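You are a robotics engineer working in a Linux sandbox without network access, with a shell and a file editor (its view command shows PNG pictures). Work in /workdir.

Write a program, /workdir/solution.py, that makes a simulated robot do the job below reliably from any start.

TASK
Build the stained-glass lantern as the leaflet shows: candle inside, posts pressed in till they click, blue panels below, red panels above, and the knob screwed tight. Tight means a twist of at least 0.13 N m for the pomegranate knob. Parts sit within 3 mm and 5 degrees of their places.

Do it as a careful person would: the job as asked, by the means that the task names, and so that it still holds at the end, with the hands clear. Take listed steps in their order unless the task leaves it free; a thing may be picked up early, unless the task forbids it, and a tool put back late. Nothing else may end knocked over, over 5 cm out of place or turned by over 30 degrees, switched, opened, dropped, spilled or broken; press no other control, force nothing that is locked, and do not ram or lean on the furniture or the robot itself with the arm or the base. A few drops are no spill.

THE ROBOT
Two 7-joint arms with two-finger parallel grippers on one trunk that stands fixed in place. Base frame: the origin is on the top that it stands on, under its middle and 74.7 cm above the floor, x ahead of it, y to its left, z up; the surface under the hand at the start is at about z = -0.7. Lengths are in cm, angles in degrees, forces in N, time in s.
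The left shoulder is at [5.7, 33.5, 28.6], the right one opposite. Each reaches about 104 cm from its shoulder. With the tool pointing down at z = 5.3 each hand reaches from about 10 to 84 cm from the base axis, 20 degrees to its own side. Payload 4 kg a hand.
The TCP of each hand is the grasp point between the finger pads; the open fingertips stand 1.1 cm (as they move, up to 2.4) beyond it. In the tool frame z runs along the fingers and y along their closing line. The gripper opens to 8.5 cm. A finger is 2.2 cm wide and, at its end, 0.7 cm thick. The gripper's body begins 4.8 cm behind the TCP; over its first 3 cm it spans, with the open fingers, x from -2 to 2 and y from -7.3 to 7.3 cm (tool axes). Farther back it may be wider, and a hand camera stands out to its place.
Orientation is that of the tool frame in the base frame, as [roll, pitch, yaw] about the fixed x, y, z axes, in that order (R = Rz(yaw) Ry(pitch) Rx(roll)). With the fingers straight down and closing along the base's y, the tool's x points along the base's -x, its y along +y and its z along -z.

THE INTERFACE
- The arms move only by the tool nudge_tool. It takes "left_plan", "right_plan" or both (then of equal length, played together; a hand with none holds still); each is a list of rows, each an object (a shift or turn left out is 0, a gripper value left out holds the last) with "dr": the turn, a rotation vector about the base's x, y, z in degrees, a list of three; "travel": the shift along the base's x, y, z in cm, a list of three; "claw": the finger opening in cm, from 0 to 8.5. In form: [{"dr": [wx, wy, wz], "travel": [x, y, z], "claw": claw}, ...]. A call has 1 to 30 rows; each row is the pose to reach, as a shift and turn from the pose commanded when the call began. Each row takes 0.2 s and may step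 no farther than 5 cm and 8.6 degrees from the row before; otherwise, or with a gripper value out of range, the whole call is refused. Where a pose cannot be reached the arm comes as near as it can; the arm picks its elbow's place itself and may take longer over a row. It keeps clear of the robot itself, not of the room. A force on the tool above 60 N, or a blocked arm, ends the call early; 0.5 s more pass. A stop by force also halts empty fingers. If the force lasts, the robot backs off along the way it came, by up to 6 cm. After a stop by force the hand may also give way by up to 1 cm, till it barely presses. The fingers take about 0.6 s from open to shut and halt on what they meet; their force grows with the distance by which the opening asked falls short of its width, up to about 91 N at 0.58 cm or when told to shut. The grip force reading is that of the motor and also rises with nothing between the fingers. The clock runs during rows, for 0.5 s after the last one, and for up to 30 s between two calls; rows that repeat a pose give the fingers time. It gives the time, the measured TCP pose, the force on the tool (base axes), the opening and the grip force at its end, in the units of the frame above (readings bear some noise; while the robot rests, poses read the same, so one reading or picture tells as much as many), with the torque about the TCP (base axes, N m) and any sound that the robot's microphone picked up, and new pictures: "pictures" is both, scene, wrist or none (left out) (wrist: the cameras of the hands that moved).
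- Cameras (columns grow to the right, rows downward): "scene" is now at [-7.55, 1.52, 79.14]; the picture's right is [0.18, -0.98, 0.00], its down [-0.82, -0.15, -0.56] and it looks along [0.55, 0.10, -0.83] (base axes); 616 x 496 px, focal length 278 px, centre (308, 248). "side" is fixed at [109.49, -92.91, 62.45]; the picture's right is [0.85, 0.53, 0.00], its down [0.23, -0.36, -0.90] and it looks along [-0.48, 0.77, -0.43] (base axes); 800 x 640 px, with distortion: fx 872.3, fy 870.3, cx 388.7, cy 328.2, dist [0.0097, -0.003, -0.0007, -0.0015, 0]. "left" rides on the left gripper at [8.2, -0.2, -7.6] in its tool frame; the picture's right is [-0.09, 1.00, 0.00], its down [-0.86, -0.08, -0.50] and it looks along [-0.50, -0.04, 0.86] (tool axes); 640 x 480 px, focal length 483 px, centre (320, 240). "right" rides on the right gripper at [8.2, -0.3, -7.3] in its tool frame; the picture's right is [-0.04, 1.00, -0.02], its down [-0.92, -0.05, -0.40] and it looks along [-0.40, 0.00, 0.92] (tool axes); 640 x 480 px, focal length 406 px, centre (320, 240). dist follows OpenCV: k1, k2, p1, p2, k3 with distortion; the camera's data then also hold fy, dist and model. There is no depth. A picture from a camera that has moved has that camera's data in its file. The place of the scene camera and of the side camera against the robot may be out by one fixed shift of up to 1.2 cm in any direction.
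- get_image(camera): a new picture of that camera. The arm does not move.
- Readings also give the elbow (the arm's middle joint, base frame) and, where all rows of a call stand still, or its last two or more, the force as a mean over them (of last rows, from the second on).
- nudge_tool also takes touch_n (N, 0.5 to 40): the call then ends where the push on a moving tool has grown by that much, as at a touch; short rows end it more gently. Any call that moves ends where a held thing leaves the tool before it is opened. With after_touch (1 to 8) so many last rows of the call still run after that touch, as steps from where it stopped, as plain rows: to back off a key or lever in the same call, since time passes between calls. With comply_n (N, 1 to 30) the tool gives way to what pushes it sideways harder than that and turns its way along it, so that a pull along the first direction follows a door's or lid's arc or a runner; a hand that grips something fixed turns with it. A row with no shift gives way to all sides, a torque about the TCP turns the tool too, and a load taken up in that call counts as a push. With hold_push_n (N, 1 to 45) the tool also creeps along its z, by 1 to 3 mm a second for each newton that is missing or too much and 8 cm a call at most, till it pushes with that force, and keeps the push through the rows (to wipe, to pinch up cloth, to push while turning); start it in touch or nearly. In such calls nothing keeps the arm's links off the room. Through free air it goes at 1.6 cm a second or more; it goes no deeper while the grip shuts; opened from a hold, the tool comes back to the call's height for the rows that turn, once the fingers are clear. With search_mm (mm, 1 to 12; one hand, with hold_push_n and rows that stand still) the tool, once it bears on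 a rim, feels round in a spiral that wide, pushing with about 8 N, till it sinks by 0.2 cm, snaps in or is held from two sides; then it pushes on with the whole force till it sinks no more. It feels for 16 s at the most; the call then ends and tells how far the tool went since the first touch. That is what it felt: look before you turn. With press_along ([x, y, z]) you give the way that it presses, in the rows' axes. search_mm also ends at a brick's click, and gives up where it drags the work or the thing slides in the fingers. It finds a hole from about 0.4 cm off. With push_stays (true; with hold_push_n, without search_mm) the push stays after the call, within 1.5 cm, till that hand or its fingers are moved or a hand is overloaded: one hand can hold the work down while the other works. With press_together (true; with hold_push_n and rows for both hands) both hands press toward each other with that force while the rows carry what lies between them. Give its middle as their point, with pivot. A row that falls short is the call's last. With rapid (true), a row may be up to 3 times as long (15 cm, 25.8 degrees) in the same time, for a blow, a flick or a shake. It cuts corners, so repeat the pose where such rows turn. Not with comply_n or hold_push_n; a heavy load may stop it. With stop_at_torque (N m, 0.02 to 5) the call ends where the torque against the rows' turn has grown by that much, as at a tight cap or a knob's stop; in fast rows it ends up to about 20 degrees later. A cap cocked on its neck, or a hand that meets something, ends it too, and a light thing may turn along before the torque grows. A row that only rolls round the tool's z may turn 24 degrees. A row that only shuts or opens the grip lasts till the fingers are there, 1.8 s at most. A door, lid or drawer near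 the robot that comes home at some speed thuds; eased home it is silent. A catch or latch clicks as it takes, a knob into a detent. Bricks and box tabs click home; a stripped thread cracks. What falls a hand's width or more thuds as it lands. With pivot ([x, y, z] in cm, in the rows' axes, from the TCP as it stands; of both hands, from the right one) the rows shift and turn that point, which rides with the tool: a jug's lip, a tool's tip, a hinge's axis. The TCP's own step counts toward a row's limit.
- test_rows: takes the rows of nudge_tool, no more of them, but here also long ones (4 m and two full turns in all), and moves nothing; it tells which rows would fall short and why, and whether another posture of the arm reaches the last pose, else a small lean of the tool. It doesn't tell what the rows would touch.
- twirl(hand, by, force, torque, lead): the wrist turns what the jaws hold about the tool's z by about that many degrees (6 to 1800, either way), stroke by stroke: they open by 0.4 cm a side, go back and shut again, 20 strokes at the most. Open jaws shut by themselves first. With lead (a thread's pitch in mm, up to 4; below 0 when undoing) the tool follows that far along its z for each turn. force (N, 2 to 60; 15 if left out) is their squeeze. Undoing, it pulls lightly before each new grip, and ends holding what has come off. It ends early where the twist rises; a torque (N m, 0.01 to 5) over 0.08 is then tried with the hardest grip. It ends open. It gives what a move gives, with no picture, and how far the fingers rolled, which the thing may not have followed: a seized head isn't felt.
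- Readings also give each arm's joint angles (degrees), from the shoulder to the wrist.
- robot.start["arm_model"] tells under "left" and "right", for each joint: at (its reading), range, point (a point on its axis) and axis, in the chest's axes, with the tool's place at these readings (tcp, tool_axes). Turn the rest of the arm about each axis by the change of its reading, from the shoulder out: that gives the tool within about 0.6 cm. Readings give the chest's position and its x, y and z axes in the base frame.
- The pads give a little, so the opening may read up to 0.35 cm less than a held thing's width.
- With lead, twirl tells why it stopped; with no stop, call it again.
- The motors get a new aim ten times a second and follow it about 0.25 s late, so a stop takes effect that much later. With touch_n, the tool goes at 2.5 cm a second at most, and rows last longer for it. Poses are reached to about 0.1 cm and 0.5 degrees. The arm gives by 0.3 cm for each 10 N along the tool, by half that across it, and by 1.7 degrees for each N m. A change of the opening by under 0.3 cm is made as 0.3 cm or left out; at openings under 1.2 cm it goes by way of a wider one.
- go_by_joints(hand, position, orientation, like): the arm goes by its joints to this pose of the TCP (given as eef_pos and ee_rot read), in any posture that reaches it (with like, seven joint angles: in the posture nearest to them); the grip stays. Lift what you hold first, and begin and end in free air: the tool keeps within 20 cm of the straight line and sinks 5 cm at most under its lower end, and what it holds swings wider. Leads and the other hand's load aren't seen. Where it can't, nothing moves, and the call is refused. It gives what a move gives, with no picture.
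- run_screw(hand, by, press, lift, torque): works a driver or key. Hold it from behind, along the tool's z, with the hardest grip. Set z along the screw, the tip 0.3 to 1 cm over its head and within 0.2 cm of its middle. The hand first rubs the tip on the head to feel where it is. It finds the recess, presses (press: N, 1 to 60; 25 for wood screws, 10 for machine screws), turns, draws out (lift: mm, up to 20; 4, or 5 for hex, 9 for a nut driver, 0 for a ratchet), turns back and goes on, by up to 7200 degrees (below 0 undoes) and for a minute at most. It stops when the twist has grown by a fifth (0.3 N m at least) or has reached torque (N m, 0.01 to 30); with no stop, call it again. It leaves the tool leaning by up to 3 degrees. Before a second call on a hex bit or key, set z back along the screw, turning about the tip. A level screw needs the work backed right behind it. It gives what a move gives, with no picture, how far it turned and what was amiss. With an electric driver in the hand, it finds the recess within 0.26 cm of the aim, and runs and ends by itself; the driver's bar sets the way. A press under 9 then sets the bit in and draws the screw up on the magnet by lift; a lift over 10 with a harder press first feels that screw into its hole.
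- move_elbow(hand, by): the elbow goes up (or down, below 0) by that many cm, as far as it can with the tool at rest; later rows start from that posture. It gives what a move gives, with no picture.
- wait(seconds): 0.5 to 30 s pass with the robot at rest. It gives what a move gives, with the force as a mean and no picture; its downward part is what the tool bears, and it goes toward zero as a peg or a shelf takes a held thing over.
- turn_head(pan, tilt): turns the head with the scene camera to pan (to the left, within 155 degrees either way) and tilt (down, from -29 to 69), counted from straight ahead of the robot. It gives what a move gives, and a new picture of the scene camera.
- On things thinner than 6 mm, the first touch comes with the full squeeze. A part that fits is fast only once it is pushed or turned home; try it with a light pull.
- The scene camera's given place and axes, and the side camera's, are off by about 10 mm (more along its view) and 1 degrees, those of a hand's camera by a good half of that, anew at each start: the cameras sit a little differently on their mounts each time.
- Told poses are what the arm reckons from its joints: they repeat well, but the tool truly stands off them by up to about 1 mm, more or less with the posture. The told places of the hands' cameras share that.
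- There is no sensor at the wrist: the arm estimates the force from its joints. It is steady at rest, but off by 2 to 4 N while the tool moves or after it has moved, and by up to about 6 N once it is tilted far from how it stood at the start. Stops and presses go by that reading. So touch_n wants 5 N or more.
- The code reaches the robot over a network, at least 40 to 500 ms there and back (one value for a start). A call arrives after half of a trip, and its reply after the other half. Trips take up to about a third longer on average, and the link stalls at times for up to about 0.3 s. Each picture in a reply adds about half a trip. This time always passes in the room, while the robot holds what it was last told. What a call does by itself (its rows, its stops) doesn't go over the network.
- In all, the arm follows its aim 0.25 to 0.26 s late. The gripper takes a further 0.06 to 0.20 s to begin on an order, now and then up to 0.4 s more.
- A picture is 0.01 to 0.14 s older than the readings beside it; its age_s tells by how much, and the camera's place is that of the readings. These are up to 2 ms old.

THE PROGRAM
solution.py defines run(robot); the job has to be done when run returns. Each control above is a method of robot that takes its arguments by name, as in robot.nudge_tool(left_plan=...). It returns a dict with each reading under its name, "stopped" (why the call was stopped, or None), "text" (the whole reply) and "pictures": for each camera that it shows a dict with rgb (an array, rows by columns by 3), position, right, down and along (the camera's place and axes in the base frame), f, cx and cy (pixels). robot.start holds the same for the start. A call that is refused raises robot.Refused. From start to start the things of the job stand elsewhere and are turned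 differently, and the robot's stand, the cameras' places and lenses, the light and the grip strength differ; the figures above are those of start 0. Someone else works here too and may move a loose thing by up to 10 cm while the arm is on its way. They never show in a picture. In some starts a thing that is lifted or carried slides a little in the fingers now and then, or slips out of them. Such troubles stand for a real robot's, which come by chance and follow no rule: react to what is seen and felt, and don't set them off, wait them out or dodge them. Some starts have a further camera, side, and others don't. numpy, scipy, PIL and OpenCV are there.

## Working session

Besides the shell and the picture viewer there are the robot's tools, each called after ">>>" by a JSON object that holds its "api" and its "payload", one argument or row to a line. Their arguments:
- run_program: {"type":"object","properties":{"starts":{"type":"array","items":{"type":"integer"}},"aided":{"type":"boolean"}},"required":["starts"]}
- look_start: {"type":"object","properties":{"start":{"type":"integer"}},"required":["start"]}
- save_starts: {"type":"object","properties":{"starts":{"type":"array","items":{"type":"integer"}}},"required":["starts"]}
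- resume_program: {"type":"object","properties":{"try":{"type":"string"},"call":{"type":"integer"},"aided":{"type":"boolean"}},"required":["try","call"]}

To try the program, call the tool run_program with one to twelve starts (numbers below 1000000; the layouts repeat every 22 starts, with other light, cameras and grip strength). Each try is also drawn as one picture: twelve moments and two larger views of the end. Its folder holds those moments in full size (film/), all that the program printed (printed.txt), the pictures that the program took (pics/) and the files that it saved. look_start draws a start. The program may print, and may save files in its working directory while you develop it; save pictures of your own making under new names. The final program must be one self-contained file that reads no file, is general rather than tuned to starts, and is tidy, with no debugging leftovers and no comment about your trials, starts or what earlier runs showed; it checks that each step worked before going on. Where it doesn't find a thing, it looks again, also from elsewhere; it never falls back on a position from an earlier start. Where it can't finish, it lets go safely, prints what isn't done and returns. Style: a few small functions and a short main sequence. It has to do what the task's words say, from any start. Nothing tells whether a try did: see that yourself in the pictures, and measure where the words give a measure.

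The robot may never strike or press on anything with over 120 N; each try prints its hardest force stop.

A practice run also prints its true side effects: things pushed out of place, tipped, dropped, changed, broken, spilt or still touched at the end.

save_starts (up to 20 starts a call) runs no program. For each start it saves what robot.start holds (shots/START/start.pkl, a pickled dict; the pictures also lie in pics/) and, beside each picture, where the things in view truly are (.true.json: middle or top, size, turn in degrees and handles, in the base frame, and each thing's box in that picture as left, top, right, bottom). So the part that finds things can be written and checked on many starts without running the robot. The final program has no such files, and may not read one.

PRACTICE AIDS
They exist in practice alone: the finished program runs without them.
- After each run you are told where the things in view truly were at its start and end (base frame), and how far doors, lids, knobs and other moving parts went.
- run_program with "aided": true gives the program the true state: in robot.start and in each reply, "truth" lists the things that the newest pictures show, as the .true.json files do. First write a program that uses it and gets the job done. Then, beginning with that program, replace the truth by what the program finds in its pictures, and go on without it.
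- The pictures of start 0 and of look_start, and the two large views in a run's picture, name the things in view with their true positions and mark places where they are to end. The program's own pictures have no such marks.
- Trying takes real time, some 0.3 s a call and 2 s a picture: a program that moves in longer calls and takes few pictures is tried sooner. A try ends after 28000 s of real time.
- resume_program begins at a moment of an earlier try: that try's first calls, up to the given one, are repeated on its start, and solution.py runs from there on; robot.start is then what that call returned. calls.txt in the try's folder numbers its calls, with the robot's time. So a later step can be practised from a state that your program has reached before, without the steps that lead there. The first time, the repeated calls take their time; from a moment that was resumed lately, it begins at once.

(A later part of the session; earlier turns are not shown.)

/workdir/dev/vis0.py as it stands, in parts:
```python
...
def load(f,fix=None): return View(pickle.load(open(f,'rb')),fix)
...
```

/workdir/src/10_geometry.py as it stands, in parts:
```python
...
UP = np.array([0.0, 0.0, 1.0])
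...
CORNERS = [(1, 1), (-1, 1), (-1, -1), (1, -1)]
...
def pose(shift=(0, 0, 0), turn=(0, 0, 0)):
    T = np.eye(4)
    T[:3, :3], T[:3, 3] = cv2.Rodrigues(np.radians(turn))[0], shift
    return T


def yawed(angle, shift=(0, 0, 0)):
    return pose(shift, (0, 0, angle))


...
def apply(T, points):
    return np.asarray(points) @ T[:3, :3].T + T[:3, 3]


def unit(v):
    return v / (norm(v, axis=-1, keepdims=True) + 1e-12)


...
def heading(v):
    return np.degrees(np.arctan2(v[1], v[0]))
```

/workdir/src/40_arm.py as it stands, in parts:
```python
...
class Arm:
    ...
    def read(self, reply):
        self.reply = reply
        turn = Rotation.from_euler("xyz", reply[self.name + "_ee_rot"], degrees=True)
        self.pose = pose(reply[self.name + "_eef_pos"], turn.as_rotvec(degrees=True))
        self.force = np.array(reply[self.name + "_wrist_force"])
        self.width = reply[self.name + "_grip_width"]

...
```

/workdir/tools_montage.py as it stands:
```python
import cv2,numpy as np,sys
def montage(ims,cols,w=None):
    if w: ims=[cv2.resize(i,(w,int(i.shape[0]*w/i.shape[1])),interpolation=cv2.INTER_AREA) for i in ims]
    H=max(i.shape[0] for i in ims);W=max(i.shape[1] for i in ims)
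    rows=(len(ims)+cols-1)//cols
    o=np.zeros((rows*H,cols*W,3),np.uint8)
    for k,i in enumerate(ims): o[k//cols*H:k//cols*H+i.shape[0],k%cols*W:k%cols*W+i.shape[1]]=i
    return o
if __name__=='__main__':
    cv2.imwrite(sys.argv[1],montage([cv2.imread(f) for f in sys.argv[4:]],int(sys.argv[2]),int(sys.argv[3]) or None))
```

```bash
cd /workdir; cat > src/20_shapes.py <<'E'
# ---------------------------------------------------------------- shapes

def rect(a, b, z, x=0, y=0):
    return np.array([(x + i * a, y + j * b, z) for i, j in CORNERS], float)


def box(a, b, bottom, top, x=0, y=0):
    return np.r_[rect(a, b, bottom, x, y), rect(a, b, top, x, y)]


def ring(radius, z, x=0, y=0, n=24):
    a = np.arange(n) * 2 * np.pi / n
    return np.c_[x + radius * np.cos(a), y + radius * np.sin(a), np.full(n, z)]


def lathe(*profile, n=24):
    return np.vstack([ring(radius, z, n=n) for radius, z in profile])


class Shape:
    """A union of convex pieces, with points along its edges and along outlines drawn on its faces."""

    def __init__(self, pieces, outlines=(), step=0.3):
        self.pieces, self.outlines, self.planes, edges = pieces, outlines, [], []
        for piece in pieces:
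            hull = ConvexHull(piece)
            self.planes.append(np.unique(hull.equations.round(5), axis=0))
            for (i, k), j in np.ndenumerate(hull.neighbors):
                n1, n2 = hull.equations[[i, j], :3]
                if i < j and n1 @ n2 < 0.999:
                    edges.append((*piece[np.delete(hull.simplices[i], k)], n1, n2))
        for line in outlines:
            normal = unit(np.cross(line[1] - line[0], line[2] - line[1]))
            edges += [(a, b, normal, 0 * UP) for a, b in zip(line, np.roll(line, 1, 0))]
        rows = []
        for a, b, n1, n2 in edges:
            n, along = max(1, round(norm(b - a) / step)), unit(b - a)
            rows += [(a + (b - a) * (i + 0.5) / n, along, n1, n2) for i in range(n)]
        p, along, n1, n2 = np.transpose(rows, (1, 0, 2))
        keep = np.minimum(self.distance(p + .01 * n1 - .003 * n2), self.distance(p + .01 * n2 - .003 * n1)) > 0
        keep |= ~n2.any(1)
        self.points, self.along, self.n1, self.n2 = p[keep], along[keep], n1[keep], n2[keep]

    def distance(self, points):
        return np.min([(h[:, :3] @ points.T + h[:, 3:]).max(0) for h in self.planes], 0)

    def hides(self, points, eye):
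        """Which of the points lie behind the shape as seen from the eye."""
        hidden, rays = np.zeros(len(points), bool), eye - points
        starts = points + 0.03 * unit(rays)
        for h in self.planes:
            slope = h[:, :3] @ rays.T + 1e-12
            t = -(h[:, :3] @ starts.T + h[:, 3:] + 1e-3) / slope
            hidden |= np.where(slope < 0, t, 0).max(0).clip(0) < np.where(slope > 0, t, 1).min(0).clip(None, 1)
        return hidden

    def visible(self, eye):
        """Indices of the edge points that show as a silhouette or a crease."""
        front1, front2 = (((eye - self.points) * n).sum(1) > 0 for n in (self.n1, self.n2))
        i = np.flatnonzero((front1 ^ front2) | (front1 & ((self.n1 * self.n2).sum(1) < 0.75)))
        return i[~self.hides(self.points[i], eye)]


def joined(members):
    """One shape made of (shape, pose) pairs."""
    return Shape([apply(T, p) for shape, T in members for p in shape.pieces],
                 [apply(T, p) for shape, T in members for p in shape.outlines])


def fingertip(width):
    """How far the fingertips stand beyond the TCP at this opening."""
    return np.sqrt(5.715 ** 2 - (width / 2 - 0.6) ** 2) - 3.29


def pads(width):
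    """The two rounded finger pads in the tool frame."""
    tip, a = fingertip(width), np.radians([0, 22.5, 45, 67.5, 90])
    outline = [(1.1, tip - 3.7), *zip(0.55 + 0.55 * np.cos(a), tip - 0.55 + 0.55 * np.sin(a))]
    pad = np.array([(s * x, width / 2 + y, z) for (x, z), s, y in product(outline, (1, -1), (0, 0.65))])
    return [pad, pad * [1, -1, 1]]


def fingers(width):
    """Pads, their backs and the links that carry them, as convex pieces in the tool frame."""
    tip, w = fingertip(width), width / 2
    link = np.r_[rect(1.4, 0.7, tip - 3.6, 0, w + 0.7), rect(1.5, 1.5, tip - 4.3, 0, w + 1.5), box(2, 3.6, -8, -5.8, 0, 3.6)]
    half = [box(1.1, 0.36, tip - 3.7, tip, 0, w + 0.36), box(0.8, 0.68, tip - 3.7, tip - 0.65, 0, w + 0.68), link]
    return half + [piece * [1, -1, 1] for piece in half]


E
cat > src/30_vision.py <<'E'
# ---------------------------------------------------------------- edge fitting

def camera_pose(picture):
    axes = np.transpose([picture[key] for key in ("right", "down", "along")])
    return pose(picture["position"], Rotation.from_matrix(axes).as_rotvec(degrees=True))


def sample(image, pixels):
    return cv2.remap(image, pixels.astype("f4"), None, cv2.INTER_LINEAR)


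class View:
    """A hand camera's picture, with the tool pose it was taken from and the fingers masked out."""

    def __init__(self, picture, tool, mount, width):
        self.tool, self.mount, self.width = tool, mount, width
        self.focal, self.centre = picture["f"], np.array([picture["cx"], picture["cy"]]) - 0.5
        self.image = cv2.GaussianBlur(picture["rgb"].astype("f4"), (0, 0), 0.8)
        self.mask = np.ones(self.image.shape[:2], "f4")
        for piece in fingers(width):
            cv2.fillConvexPoly(self.mask, cv2.convexHull(self.pixels(inv(mount), piece).astype("i4")), 0)
        self.mask = cv2.erode(self.mask, np.ones((9, 9)), borderValue=0)

    @property
    def camera(self):
        return self.tool @ self.mount

    def pixels(self, to_camera, points):
        q = apply(to_camera, points)
        return q[..., :2] / np.maximum(q[..., 2:], 0.3) * self.focal + self.centre


def match_edges(shape, view, to_camera, reach, screen):
    """Pairs each visible edge point with the picture's edge across it: points, pixels, normals, weights."""
    eye = inv(to_camera)[:3, 3]
    i = shape.visible(eye)
    if screen:
        i = i[~screen.hides(shape.points[i], eye)]
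    if len(i):
        i = i[sample(view.mask, view.pixels(to_camera, shape.points[i])[None])[0] > 0.9]
    if not len(i):
        return np.zeros((0, 3)), np.zeros((0, 2)), np.zeros((0, 2)), np.zeros(0)
    points = shape.points[i]
    pixels = view.pixels(to_camera, points)
    along = unit(view.pixels(to_camera, points + 0.01 * shape.along[i]) - pixels)
    across = along[:, ::-1] * [1, -1]
    offsets = np.arange(-reach - 1.5, reach + 1.6, 0.5)
    lines = pixels[:, None] + offsets[:, None] * across[:, None]
    colours = np.mean([sample(view.image, lines + k * along[:, None]) for k in (-1, 0, 1)], 0)
    steps = norm(colours[:, 4:] - colours[:, :-4], axis=2)
    before, at, after, offsets = steps[:, :-2], steps[:, 1:-1], steps[:, 2:], offsets[3:-3]
    contrast = at / (norm(colours[:, 3:-3], axis=2) + 40) * sample(view.mask, lines[:, 3:-3])
    weights = np.where((at >= before) & (at > after), contrast ** 2 / (contrast ** 2 + 0.06 ** 2), 0)
    best = np.arange(len(points)), (weights * np.exp(-0.5 * (offsets / reach) ** 2)).argmax(1)
    peak = 0.25 * (before - after)[best] / np.minimum((before - 2 * at + after)[best], -1e-6)
    return points, pixels + (offsets[best[1]] + peak.clip(-0.3, 0.3))[:, None] * across, across, weights[best]


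def solve(terms, spread, reaches, screen=None):
    """Finds the parameters q that lay shapes on the edges of views, and the share of edges that agree.

    A term is (shape, view, function from q and view to the shape's pose in that camera's frame).
    """
    spread = np.array(spread, float) + 1e-5
    q = np.zeros(len(spread))
    for reach in reaches:
        matches = [match_edges(shape, view, place(q, view), reach, screen) for shape, view, place in terms]
        strength = np.concatenate([m[3] for m in matches])
        if len(strength) < 8:
            return q, 0.0

        def misses(q):
            return np.concatenate([((view.pixels(place(q, view), points) - pixels) * across).sum(1)
                                   for (_, view, place), (points, pixels, across, _) in zip(terms, matches)])

        miss = misses(q)
        slopes = np.transpose([(misses(q + d) - miss) * 1e3 for d in np.diag(spread) * 1e-3])
        step = np.zeros(len(q))
        for width in np.geomspace(reach, max(0.8, reach / 4), 8):
            weight = strength / (1 + ((miss + slopes @ step) / width) ** 2) ** 2
            step = -np.linalg.solve(slopes.T * weight @ slopes + np.eye(len(q)), slopes.T * weight @ miss + q / spread)
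        q = q + step * spread
    return q, np.mean(strength * np.exp(-0.5 * ((miss + slopes @ step) / 0.8) ** 2))


def fit(shape, T, views, spread, reaches=(8, 5, 3, 2, 2), screen=None):
    """Refines a shape's pose; spread gives the doubt in shift and turn along the shape's own axes."""
    def place(q, view):
        return inv(view.camera) @ T @ pose(q[:3], q[3:])

    q, score = solve([(shape, view, place) for view in views], spread, reaches, screen)
    return T @ pose(q[:3], q[3:]), score


E
cat > dev/env.py <<'E'
import sys,glob,pickle,time,os
sys.path[:0]=['/workdir']
from tools_montage import montage
for _f in sorted(glob.glob('/workdir/src/[0-9]*.py')): exec(compile(open(_f).read(),_f,'exec'))
np.set_printoptions(precision=3,suppress=True,linewidth=160)
def canvas(view,z=2,gain=1.3):
    im=(255*(view.image[:,:,::-1].clip(0,255)/255)**(1/gain)).astype('u1')
    return cv2.resize(im,None,fx=z,fy=z,interpolation=cv2.INTER_CUBIC)
def draw(view,shape,T,im=None,z=2,col=(0,255,0),M=None):
    if im is None: im=canvas(view,z)
    if M is None: M=inv(view.camera)@T
    for u in view.pixels(M,shape.points[shape.visible(inv(M)[:3,3])]):
        u=np.round((u+.5)*z-.5).astype(int)
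        if abs(u).max()<1e4: cv2.circle(im,tuple(u),1 if z>2 else 0,col,-1)
    return im
def crop(view,shape,T,size=600,margin=12):
    u=view.pixels(inv(view.camera)@T,shape.points); u=u.clip([0,0],[640,480]); c=(u.max(0)+u.min(0))/2; h=(u.max(0)-u.min(0)).max()/2+margin
    z=size/(2*h); im=draw(view,shape,T,z=z); im=cv2.copyMakeBorder(im,size,size,size,size,0)
    x,y=((c-h)*z).astype(int)+size
    return im[y:y+size,x:x+size]
def oldview(f,fix,w=8.53):
    p=pickle.load(open(f,'rb')); tool=np.eye(4); tool[:3,:3]=p['R']; tool[:3,3]=p['p']
    return View(p,tool,inv(tool)@camera_pose(p)@fix,w)
def show(T): return '[%.2f %.2f %.2f] yaw %.1f tilt %.1f'%(*T[:3,3],heading(T[:3,0]),np.degrees(np.arccos(np.clip(T[2,2],-1,1))))
E
cat > dev/cal2.py <<'E'
exec(open('dev/env.py').read())
def mkbase(a=7.35,h=1.3,r=.4):
    low=np.vstack([rect(a-r+r*np.cos(t),a-r+r*np.cos(t),z) for t in np.radians([0,30,60,90]) for z in (r-r*np.sin(t),h-r+r*np.sin(t))])
    return Shape([low,box(6.41,6.41,1,2.8)],[rect(.595,.595,2.8,4.92*i,4.92*j) for i,j in CORNERS]+[ring(1.76,2.8,n=36)],.25)
top=Shape([box(6.41,6.41,2.799,2.8)],[rect(.595,.595,2.8,4.92*i,4.92*j) for i,j in CORNERS]+[ring(1.76,2.8,n=36)],.2)
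sets=[]
for h in 'LR': sets.append((h+'0',[oldview(f'runs/005_start0/{h}b{k}.pkl',np.eye(4)) for k in range(9)],yawed(35,[57.4,6.8,-.7]),1))
for n in (1,14):
    d=pickle.load(open(f'runs/008_start{n}/data.pkl','rb')); b=d['truth'][0]
    for h in 'lr': sets.append((h+str(n),[View(**d['views'][h+k]) for k in ('o','c0','c1','c2','c3')],yawed(b['yaw'],[*b['centre'][:2],b['foot_top_z'][0]]),b['size'][0]/14.7))
ims=[]
for name,V,B,s in sets:
    def place(q,v): return inv(v.camera@pose(q[:3],q[3:6]))@pose(q[6:9])@B@yawed(q[9])@np.diag([s+q[10]]*3+[1])
    q,sc=solve([(top,v,place) for v in V],[.5,.5,1,1,1,1,1,1,1,3,.03],(20,14,10,6,4,3,2,2))
    print(name,q,'%.2f'%sc)
    v=V[3]; F=Shape(pads(v.width),step=.1)
    x,sc=solve([(F,v,lambda x,v:inv(v.mount@pose(q[:3],q[3:6]))@pose(x[:3],x[3:]))],[.2,.2,.2,0,0,0],(14,8,5,3,2,2))
    print('   fingers',x[:3],'%.2f'%sc,v.width)
    ims.append(draw(v,F,None,z=1.5,M=inv(v.mount@pose(q[:3],q[3:6]))@pose(x[:3],x[3:]))[400:])
    q0=q
    q,sc=solve([(top,v,lambda q,v:place(q+q0,v)) for v in V]+[(F,v,lambda q,v:inv(v.mount@pose((q+q0)[:3],(q+q0)[3:6]))) for v in V[1:4]],[.5,.5,1,1,1,1,1,1,1,3,.03],(10,6,4,3,2,2))
    print('  ',q+q0,'%.2f'%sc)
cv2.imwrite('tmp/a.png',montage(ims,2))
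E
time python3 dev/cal2.py
```

```text
L0 [ 0.23   0.34   0.773 -0.286  0.527  0.037 -0.056 -0.041 -0.035 -0.133  0.002] 0.84
   fingers [ 0.071 -0.002 -0.06 ] 0.92 8.53
   [ 0.237  0.358  0.883 -0.234  0.511 -0.096 -0.057 -0.04  -0.033 -0.011 -0.003] 0.83
R0 [ 0.027 -0.349  1.864 -0.572 -0.139 -0.344 -0.049 -0.092 -0.089  0.466 -0.001] 0.74
   fingers [0. 0. 0.] 0.00 8.53
   [ 0.027 -0.35   1.868 -0.573 -0.139 -0.357 -0.049 -0.092 -0.089  0.479 -0.001] 0.74
l1 [-0.495 -2.124 -1.702 -3.865 -0.195  0.489  0.274  0.315  0.917  0.311  0.055] 0.54
   fingers [0.192 0.06  0.205] 0.23 8.51
   [-0.462 -2.125 -1.681 -3.861 -0.244  0.483  0.276  0.311  0.896  0.312  0.055] 0.50
r1 [ 0.805 -0.627 -1.436 -1.007 -0.09   0.211  0.131 -0.127  0.153  0.087 -0.008] 0.72
   fingers [0.168 0.046 0.317] 0.73 8.51
   [ 0.742 -0.237 -1.758 -0.371 -0.013  0.224  0.158 -0.081 -0.065  0.087 -0.006] 0.85
l14 [ 0.287  0.774  3.588  2.445 -0.757 -0.898 -0.172 -0.041 -1.943 -0.009  0.005] 0.54
   fingers [-0.061 -0.048 -0.026] 0.17 8.51
   [ 0.316  0.73   3.641  2.39  -0.804 -0.917 -0.169 -0.045 -1.982  0.012  0.005] 0.52
r14 [ 0.853  0.066  0.026 -0.247 -0.7   -0.577 -0.046 -0.045  0.141 -0.116 -0.003] 0.65
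   fingers [0.13  0.147 0.111] 0.62 8.51
   [ 0.737  0.277  0.044  0.166 -0.61  -0.192  0.037  0.045 -0.396 -0.488 -0.005] 0.80
real	0m2.166s
user	0m2.089s
sys	0m0.223s
```

View /workdir/tmp/a.png

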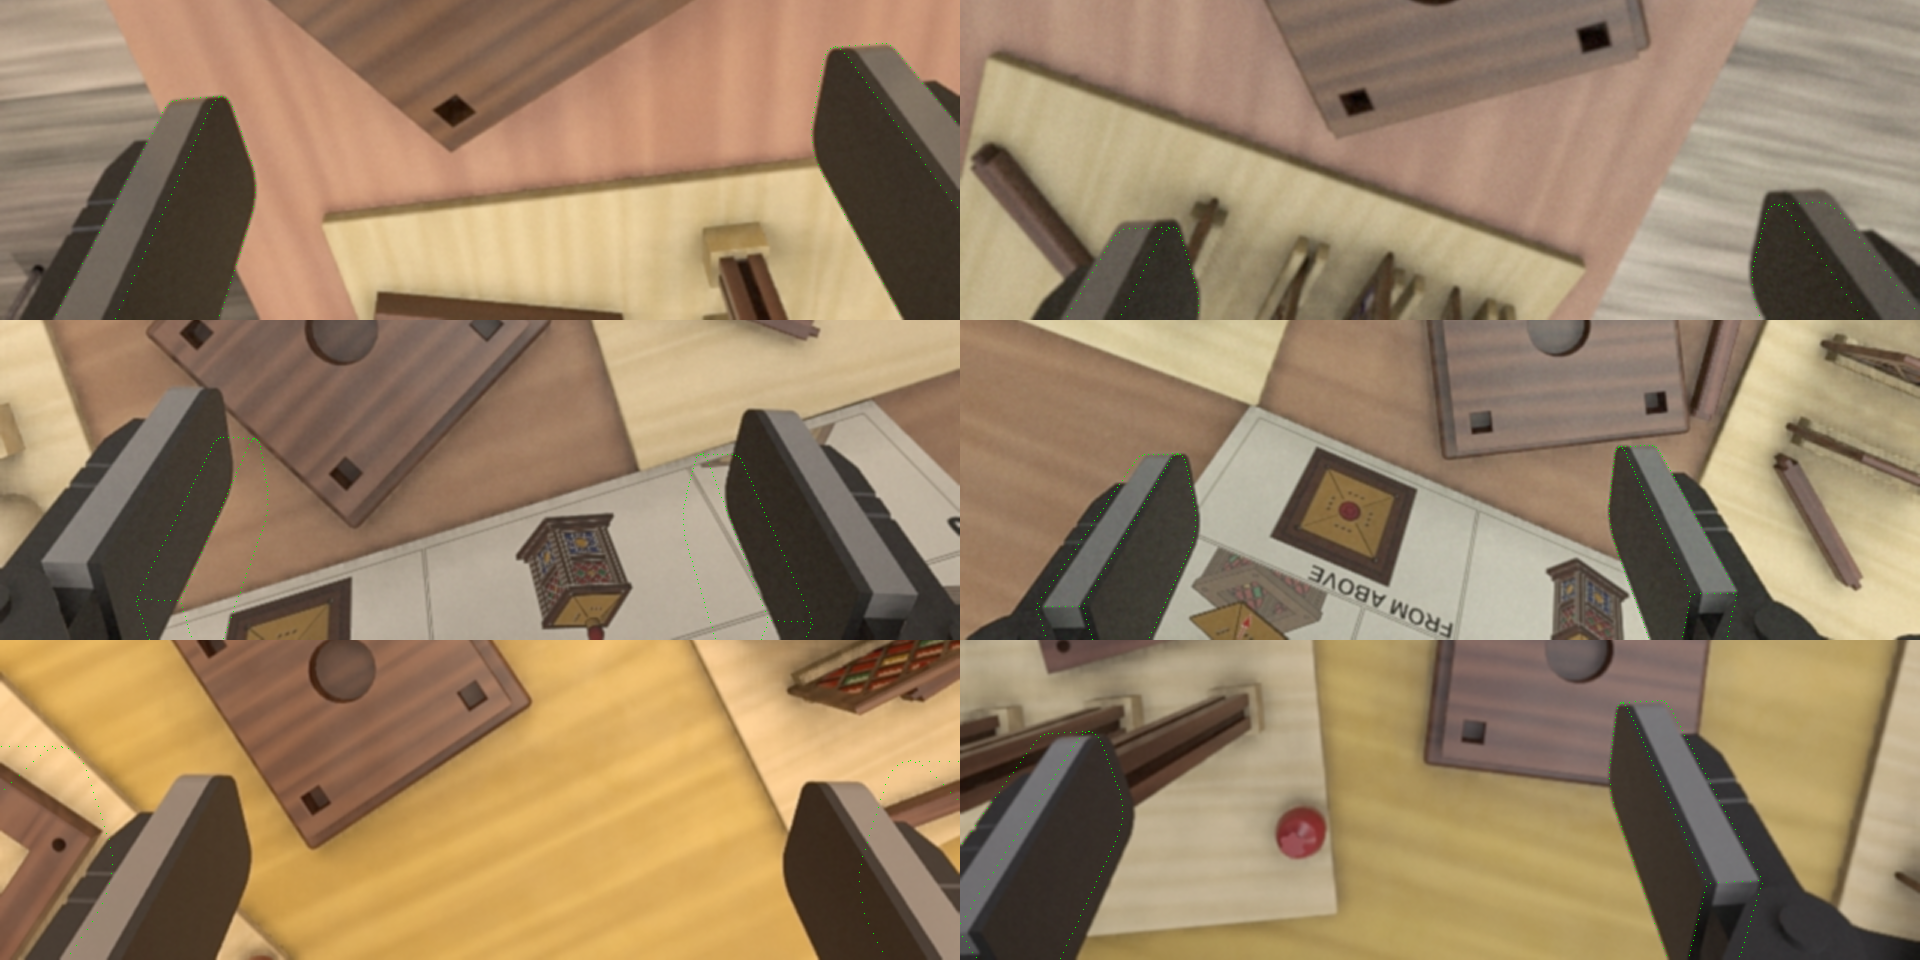

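```bash
cd /workdir && ls && ls src dev runs && cat src/10_geometry.py src/20_shapes.py
```

```text
dev
pics
runs
shots
solution.py
src
start0
tmp
tools_montage.py
dev:
cal0.py
cal1.py
cal2.py
collect.py
env.py
ex1.py
ex2.py
ex3.py
ex4.py
fing0.py
geo0.py
geo1.py
layouts.py
lib0.py
vis0.py

runs:
003_start0
004_start0
005_start0
006_start0
007_start0
008_start1
008_start14

src:
10_geometry.py
20_shapes.py
30_vision.py
40_arm.py
"""Builds the stained-glass lantern: candle, posts, blue panels, rails, red panels, frame, roof, knob.

Parts are found by fitting edge models to the hand cameras' pictures. Lengths are in cm, angles in
degrees, and a pose is a 4 x 4 matrix in the robot's base frame unless said otherwise.
"""
from itertools import product

import cv2
import numpy as np
from numpy.linalg import inv, norm
from scipy.spatial import ConvexHull
from scipy.spatial.transform import Rotation

UP = np.array([0.0, 0.0, 1.0])
DOWN = np.diag([-1.0, 1.0, -1.0, 1.0])  # the tool with its fingers straight down
CORNERS = [(1, 1), (-1, 1), (-1, -1), (1, -1)]


class Trouble(Exception):
    """A step did not work."""


# ---------------------------------------------------------------- geometry

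def pose(shift=(0, 0, 0), turn=(0, 0, 0)):
    T = np.eye(4)
    T[:3, :3], T[:3, 3] = cv2.Rodrigues(np.radians(turn))[0], shift
    return T


def yawed(angle, shift=(0, 0, 0)):
    return pose(shift, (0, 0, angle))


def raised(T, height):
    return pose(height * UP) @ T


def placed(T, position):
    return pose(position - T[:3, 3]) @ T


def apply(T, points):
    return np.asarray(points) @ T[:3, :3].T + T[:3, 3]


def unit(v):
    return v / (norm(v, axis=-1, keepdims=True) + 1e-12)


def change(A, B):
    """Shift and rotation vector that lead from pose A to pose B."""
    return B[:3, 3] - A[:3, 3], Rotation.from_matrix(B[:3, :3] @ A[:3, :3].T).as_rotvec(degrees=True)


def near(A, B, distance, angle):
    shift, turn = change(A, B)
    return norm(shift) < distance and norm(turn) < angle


def swing(a, b):
    """The shortest rotation vector that takes direction a to direction b."""
    return unit(np.cross(a, b)) * np.degrees(np.arccos(np.clip(a @ b, -1, 1)))


def heading(v):
    return np.degrees(np.arctan2(v[1], v[0]))


# ---------------------------------------------------------------- shapes

def rect(a, b, z, x=0, y=0):
    return np.array([(x + i * a, y + j * b, z) for i, j in CORNERS], float)


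def box(a, b, bottom, top, x=0, y=0):
    return np.r_[rect(a, b, bottom, x, y), rect(a, b, top, x, y)]


def ring(radius, z, x=0, y=0, n=24):
    a = np.arange(n) * 2 * np.pi / n
    return np.c_[x + radius * np.cos(a), y + radius * np.sin(a), np.full(n, z)]


def lathe(*profile, n=24):
    return np.vstack([ring(radius, z, n=n) for radius, z in profile])


class Shape:
    """A union of convex pieces, with points along its edges and along outlines drawn on its faces."""

    def __init__(self, pieces, outlines=(), step=0.3):
        self.pieces, self.outlines, self.planes, edges = pieces, outlines, [], []
        for piece in pieces:
            hull = ConvexHull(piece)
            self.planes.append(np.unique(hull.equations.round(5), axis=0))
            for (i, k), j in np.ndenumerate(hull.neighbors):
                n1, n2 = hull.equations[[i, j], :3]
                if i < j and n1 @ n2 < 0.999:
                    edges.append((*piece[np.delete(hull.simplices[i], k)], n1, n2))
        for line in outlines:
            normal = unit(np.cross(line[1] - line[0], line[2] - line[1]))
            edges += [(a, b, normal, 0 * UP) for a, b in zip(line, np.roll(line, 1, 0))]
        rows = []
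        for a, b, n1, n2 in edges:
            n, along = max(1, round(norm(b - a) / step)), unit(b - a)
            rows += [(a + (b - a) * (i + 0.5) / n, along, n1, n2) for i in range(n)]
        p, along, n1, n2 = np.transpose(rows, (1, 0, 2))
        keep = np.minimum(self.distance(p + .01 * n1 - .003 * n2), self.distance(p + .01 * n2 - .003 * n1)) > 0
        keep |= ~n2.any(1)
        self.points, self.along, self.n1, self.n2 = p[keep], along[keep], n1[keep], n2[keep]

    def distance(self, points):
        return np.min([(h[:, :3] @ points.T + h[:, 3:]).max(0) for h in self.planes], 0)

    def hides(self, points, eye):
        """Which of the points lie behind the shape as seen from the eye."""
        hidden, rays = np.zeros(len(points), bool), eye - points
        starts = points + 0.03 * unit(rays)
        for h in self.planes:
            slope = h[:, :3] @ rays.T + 1e-12
            t = -(h[:, :3] @ starts.T + h[:, 3:] + 1e-3) / slope
            hidden |= np.where(slope < 0, t, 0).max(0).clip(0) < np.where(slope > 0, t, 1).min(0).clip(None, 1)
        return hidden

    def visible(self, eye):
        """Indices of the edge points that show as a silhouette or a crease."""
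        front1, front2 = (((eye - self.points) * n).sum(1) > 0 for n in (self.n1, self.n2))
        i = np.flatnonzero((front1 ^ front2) | (front1 & ((self.n1 * self.n2).sum(1) < 0.75)))
        return i[~self.hides(self.points[i], eye)]


def joined(members):
    """One shape made of (shape, pose) pairs."""
    return Shape([apply(T, p) for shape, T in members for p in shape.pieces],
                 [apply(T, p) for shape, T in members for p in shape.outlines])


def fingertip(width):
    """How far the fingertips stand beyond the TCP at this opening."""
    return np.sqrt(5.715 ** 2 - (width / 2 - 0.6) ** 2) - 3.29


def pads(width):
    """The two rounded finger pads in the tool frame."""
    tip, a = fingertip(width), np.radians([0, 22.5, 45, 67.5, 90])
    outline = [(1.1, tip - 3.7), *zip(0.55 + 0.55 * np.cos(a), tip - 0.55 + 0.55 * np.sin(a))]
    pad = np.array([(s * x, width / 2 + y, z) for (x, z), s, y in product(outline, (1, -1), (0, 0.65))])
    return [pad, pad * [1, -1, 1]]


def fingers(width):
    """Pads, their backs and the links that carry them, as convex pieces in the tool frame."""
    tip, w = fingertip(width), width / 2
    link = np.r_[rect(1.4, 0.7, tip - 3.6, 0, w + 0.7), rect(1.5, 1.5, tip - 4.3, 0, w + 1.5), box(2, 3.6, -8, -5.8, 0, 3.6)]
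    half = [box(1.1, 0.36, tip - 3.7, tip, 0, w + 0.36), box(0.8, 0.68, tip - 3.7, tip - 0.65, 0, w + 0.68), link]
    return half + [piece * [1, -1, 1] for piece in half]
```

```bash
cd /workdir && cat src/30_vision.py src/40_arm.py dev/env.py dev/cal2.py dev/collect.py
```

```text
# ---------------------------------------------------------------- edge fitting

def camera_pose(picture):
    axes = np.transpose([picture[key] for key in ("right", "down", "along")])
    return pose(picture["position"], Rotation.from_matrix(axes).as_rotvec(degrees=True))


def sample(image, pixels):
    return cv2.remap(image, pixels.astype("f4"), None, cv2.INTER_LINEAR)


class View:
    """A hand camera's picture, with the tool pose it was taken from and the fingers masked out."""

    def __init__(self, picture, tool, mount, width):
        self.tool, self.mount, self.width = tool, mount, width
        self.focal, self.centre = picture["f"], np.array([picture["cx"], picture["cy"]]) - 0.5
        self.image = cv2.GaussianBlur(picture["rgb"].astype("f4"), (0, 0), 0.8)
        self.mask = np.ones(self.image.shape[:2], "f4")
        for piece in fingers(width):
            cv2.fillConvexPoly(self.mask, cv2.convexHull(self.pixels(inv(mount), piece).astype("i4")), 0)
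        self.mask = cv2.erode(self.mask, np.ones((9, 9)), borderValue=0)

    @property
    def camera(self):
        return self.tool @ self.mount

    def pixels(self, to_camera, points):
        q = apply(to_camera, points)
        return q[..., :2] / np.maximum(q[..., 2:], 0.3) * self.focal + self.centre


def match_edges(shape, view, to_camera, reach, screen):
    """Pairs each visible edge point with the picture's edge across it: points, pixels, normals, weights."""
    eye = inv(to_camera)[:3, 3]
    i = shape.visible(eye)
    if screen:
        i = i[~screen.hides(shape.points[i], eye)]
    if len(i):
        i = i[sample(view.mask, view.pixels(to_camera, shape.points[i])[None])[0] > 0.9]
    if not len(i):
        return np.zeros((0, 3)), np.zeros((0, 2)), np.zeros((0, 2)), np.zeros(0)
    points = shape.points[i]
    pixels = view.pixels(to_camera, points)
    along = unit(view.pixels(to_camera, points + 0.01 * shape.along[i]) - pixels)
    across = along[:, ::-1] * [1, -1]
    offsets = np.arange(-reach - 1.5, reach + 1.6, 0.5)
    lines = pixels[:, None] + offsets[:, None] * across[:, None]
    colours = np.mean([sample(view.image, lines + k * along[:, None]) for k in (-1, 0, 1)], 0)
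    steps = norm(colours[:, 4:] - colours[:, :-4], axis=2)
    before, at, after, offsets = steps[:, :-2], steps[:, 1:-1], steps[:, 2:], offsets[3:-3]
    contrast = at / (norm(colours[:, 3:-3], axis=2) + 40) * sample(view.mask, lines[:, 3:-3])
    weights = np.where((at >= before) & (at > after), contrast ** 2 / (contrast ** 2 + 0.06 ** 2), 0)
    best = np.arange(len(points)), (weights * np.exp(-0.5 * (offsets / reach) ** 2)).argmax(1)
    peak = 0.25 * (before - after)[best] / np.minimum((before - 2 * at + after)[best], -1e-6)
    return points, pixels + (offsets[best[1]] + peak.clip(-0.3, 0.3))[:, None] * across, across, weights[best]


def solve(terms, spread, reaches, screen=None):
    """Finds the parameters q that lay shapes on the edges of views, and the share of edges that agree.

    A term is (shape, view, function from q and view to the shape's pose in that camera's frame).
    """
    spread = np.array(spread, float) + 1e-5
    q = np.zeros(len(spread))
    for reach in reaches:
        matches = [match_edges(shape, view, place(q, view), reach, screen) for shape, view, place in terms]
        strength = np.concatenate([m[3] for m in matches])
        if len(strength) < 8:
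            return q, 0.0

        def misses(q):
            return np.concatenate([((view.pixels(place(q, view), points) - pixels) * across).sum(1)
                                   for (_, view, place), (points, pixels, across, _) in zip(terms, matches)])

        miss = misses(q)
        slopes = np.transpose([(misses(q + d) - miss) * 1e3 for d in np.diag(spread) * 1e-3])
        step = np.zeros(len(q))
        for width in np.geomspace(reach, max(0.8, reach / 4), 8):
            weight = strength / (1 + ((miss + slopes @ step) / width) ** 2) ** 2
            step = -np.linalg.solve(slopes.T * weight @ slopes + np.eye(len(q)), slopes.T * weight @ miss + q / spread)
        q = q + step * spread
    return q, np.mean(strength * np.exp(-0.5 * ((miss + slopes @ step) / 0.8) ** 2))


def fit(shape, T, views, spread, reaches=(8, 5, 3, 2, 2), screen=None):
    """Refines a shape's pose; spread gives the doubt in shift and turn along the shape's own axes."""
    def place(q, view):
        return inv(view.camera) @ T @ pose(q[:3], q[3:])

    q, score = solve([(shape, view, place) for view in views], spread, reaches, screen)
    return T @ pose(q[:3], q[3:]), score


# ---------------------------------------------------------------- arms

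class Arm:
    """One arm with its gripper and hand camera."""

    def __init__(self, robot, name):
        self.robot, self.name, self.side = robot, name, 1 if name == "left" else -1
        model = robot.start["arm_model"][name]
        shoulder, elbow, wrist = np.array(model["point"])[[1, 3, 5]]
        self.shoulder = shoulder + robot.start["chest position"]
        self.links = norm(elbow - shoulder), norm(wrist - elbow), norm(model["tcp"] - wrist)
        self.read(robot.start)
        self.aim = self.pose
        self.told_mount = inv(self.pose) @ camera_pose(robot.start["pictures"][name])
        self.mount = self.told_mount.copy()

    def read(self, reply):
        self.reply = reply
        turn = Rotation.from_euler("xyz", reply[self.name + "_ee_rot"], degrees=True)
        self.pose = pose(reply[self.name + "_eef_pos"], turn.as_rotvec(degrees=True))
        self.force = np.array(reply[self.name + "_wrist_force"])
        self.width = reply[self.name + "_grip_width"]

    def look(self):
        picture = self.robot.get_image(camera=self.name)["pictures"][self.name]
        return View(picture, camera_pose(picture) @ inv(self.told_mount), self.mount, self.width)

    def wrist(self, T):
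        """The wrist's place as seen from the shoulder."""
        return T[:3, 3] - self.links[2] * T[:3, 2] - self.shoulder

    def angles(self, T):
        """The tool's lean (a rotation vector), its yaw, and that yaw counted from the wrist's mid-range."""
        lean = swing(-UP, T[:3, 2])
        middle = heading(self.wrist(T)) + 170 * self.side
        twist = (heading(-(pose(turn=-lean) @ T)[:3, 0]) - middle + 180) % 360 - 180
        return lean, middle + twist, twist

    def line(self, A, B, step=4.5):
        """Poses from A to B, turning the way round that the wrist allows."""
        (lean0, yaw0, _), (lean1, yaw1, _) = self.angles(A), self.angles(B)
        shift = B[:3, 3] - A[:3, 3]
        n = int(max(norm(shift) / step, (abs(yaw1 - yaw0) + norm(lean1 - lean0)) / 8)) + 1
        return [pose(A[:3, 3] + t * shift, lean0 + t * (lean1 - lean0)) @ yawed(yaw0 + t * (yaw1 - yaw0)) @ DOWN
                for t in np.arange(1, n + 1) / n]

    def follow(self, poses, claw=None, **options):
        """Goes through the poses; tells whether it got to the end without a stop."""
        for first in range(0, len(poses), 30):
            part = poses[first:first + 30]
            rows = [dict(travel=shift.tolist(), dr=turn.tolist(), **({} if claw is None else {"claw": float(claw)}))
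                    for shift, turn in (change(self.aim, T) for T in part)]
            self.read(self.robot.nudge_tool(**{self.name + "_plan": rows}, **options))
            self.aim = part[-1]
            if self.reply["stopped"]:
                self.aim = placed(self.aim, self.pose[:3, 3]) if near(self.aim, self.pose, np.inf, 1) else self.pose
                return False
        return True

    def move(self, T, step=4.5, **options):
        return self.follow(self.line(self.aim, T, step) + [T, T], **options)


import sys,glob,pickle,time,os
sys.path[:0]=['/workdir']
from tools_montage import montage
for _f in sorted(glob.glob('/workdir/src/[0-9]*.py')): exec(compile(open(_f).read(),_f,'exec'))
np.set_printoptions(precision=3,suppress=True,linewidth=160)
def canvas(view,z=2,gain=1.3):
    im=(255*(view.image[:,:,::-1].clip(0,255)/255)**(1/gain)).astype('u1')
    return cv2.resize(im,None,fx=z,fy=z,interpolation=cv2.INTER_CUBIC)
def draw(view,shape,T,im=None,z=2,col=(0,255,0),M=None):
    if im is None: im=canvas(view,z)
    if M is None: M=inv(view.camera)@T
    for u in view.pixels(M,shape.points[shape.visible(inv(M)[:3,3])]):
        u=np.round((u+.5)*z-.5).astype(int)
        if abs(u).max()<1e4: cv2.circle(im,tuple(u),1 if z>2 else 0,col,-1)
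    return im
def crop(view,shape,T,size=600,margin=12):
    u=view.pixels(inv(view.camera)@T,shape.points); u=u.clip([0,0],[640,480]); c=(u.max(0)+u.min(0))/2; h=(u.max(0)-u.min(0)).max()/2+margin
    z=size/(2*h); im=draw(view,shape,T,z=z); im=cv2.copyMakeBorder(im,size,size,size,size,0)
    x,y=((c-h)*z).astype(int)+size
    return im[y:y+size,x:x+size]
def oldview(f,fix,w=8.53):
    p=pickle.load(open(f,'rb')); tool=np.eye(4); tool[:3,:3]=p['R']; tool[:3,3]=p['p']
    return View(p,tool,inv(tool)@camera_pose(p)@fix,w)
def show(T): return '[%.2f %.2f %.2f] yaw %.1f tilt %.1f'%(*T[:3,3],heading(T[:3,0]),np.degrees(np.arccos(np.clip(T[2,2],-1,1))))
exec(open('dev/env.py').read())
def mkbase(a=7.35,h=1.3,r=.4):
    low=np.vstack([rect(a-r+r*np.cos(t),a-r+r*np.cos(t),z) for t in np.radians([0,30,60,90]) for z in (r-r*np.sin(t),h-r+r*np.sin(t))])
    return Shape([low,box(6.41,6.41,1,2.8)],[rect(.595,.595,2.8,4.92*i,4.92*j) for i,j in CORNERS]+[ring(1.76,2.8,n=36)],.25)
top=Shape([box(6.41,6.41,2.799,2.8)],[rect(.595,.595,2.8,4.92*i,4.92*j) for i,j in CORNERS]+[ring(1.76,2.8,n=36)],.2)
sets=[]
for h in 'LR': sets.append((h+'0',[oldview(f'runs/005_start0/{h}b{k}.pkl',np.eye(4)) for k in range(9)],yawed(35,[57.4,6.8,-.7]),1))
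for n in (1,14):
    d=pickle.load(open(f'runs/008_start{n}/data.pkl','rb')); b=d['truth'][0]
    for h in 'lr': sets.append((h+str(n),[View(**d['views'][h+k]) for k in ('o','c0','c1','c2','c3')],yawed(b['yaw'],[*b['centre'][:2],b['foot_top_z'][0]]),b['size'][0]/14.7))
ims=[]
for name,V,B,s in sets:
    def place(q,v): return inv(v.camera@pose(q[:3],q[3:6]))@pose(q[6:9])@B@yawed(q[9])@np.diag([s+q[10]]*3+[1])
    q,sc=solve([(top,v,place) for v in V],[.5,.5,1,1,1,1,1,1,1,3,.03],(20,14,10,6,4,3,2,2))
    print(name,q,'%.2f'%sc)
    v=V[3]; F=Shape(pads(v.width),step=.1)
    x,sc=solve([(F,v,lambda x,v:inv(v.mount@pose(q[:3],q[3:6]))@pose(x[:3],x[3:]))],[.2,.2,.2,0,0,0],(14,8,5,3,2,2))
    print('   fingers',x[:3],'%.2f'%sc,v.width)
    ims.append(draw(v,F,None,z=1.5,M=inv(v.mount@pose(q[:3],q[3:6]))@pose(x[:3],x[3:]))[400:])
    q0=q
    q,sc=solve([(top,v,lambda q,v:place(q+q0,v)) for v in V]+[(F,v,lambda q,v:inv(v.mount@pose((q+q0)[:3],(q+q0)[3:6]))) for v in V[1:4]],[.5,.5,1,1,1,1,1,1,1,3,.03],(10,6,4,3,2,2))
    print('  ',q+q0,'%.2f'%sc)
cv2.imwrite('tmp/a.png',montage(ims,2))
import pickle,time
def camera_pose(picture):
    T = pose(picture["position"])
    T[:3, :3] = Rotation.from_matrix(np.transpose([picture[k] for k in ("right", "down", "along")])).as_matrix()
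    return T
def View(picture,tool,mount,width): return dict(picture=picture,tool=tool,mount=mount,width=width)
def eye(arm,position,yaw,tilt=0):
    # camera at position, looking down, leaning by tilt
    C=pose(position)@yawed(yaw+90)@pose(turn=(180-tilt,0,0))
    return C@inv(arm.mount)
def run(robot):
    t0=time.time()
    L,R=Arm(robot,'left'),Arm(robot,'right')
    truth=robot.start['truth']; B=np.array([t for t in truth if 'base' in t['name']][0]['centre'])*[1,1,0]
    out=dict(truth=truth,views={})
    def shot(arm,tag,T):
        ok=arm.move(T)
        if not ok or not near(arm.aim,arm.pose,.3,1): print(tag,'SHORT',arm.reply['text'][-400:]); arm.aim=arm.pose
        out['views'][tag]=arm.look()
        print(tag,arm.pose[:3,3],arm.reply[arm.name+'_joint angles'],round(arm.angles(T)[2]))
    R.move(yawed(-90,[38,-42,40])@DOWN)
    for arm in (L,R):
        s=arm.side;n=arm.name[0]
        shot(arm,n+'o',eye(arm,[54,-3,48],120*s))
        shot(arm,n+'c0',eye(arm,B+[6,6*s,36],70*s))
        shot(arm,n+'c1',eye(arm,B+[-5,10*s,36],160*s))
        shot(arm,n+'c2',eye(arm,B+[0,-8*s,36],160*s))
        shot(arm,n+'c3',eye(arm,B+[0,14*s,34],250*s,20))
        for k,(x,y) in enumerate([(32,22),(47,17),(62,17),(62,41),(46,42),(30,44)]):
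            shot(arm,n+f's{k}',eye(arm,[x,y*s,48],180*s))
        arm.move(yawed(150*s,[38,42*s,40])@DOWN)
    pickle.dump(out,open('data.pkl','wb'))
    print('wall',time.time()-t0)
```

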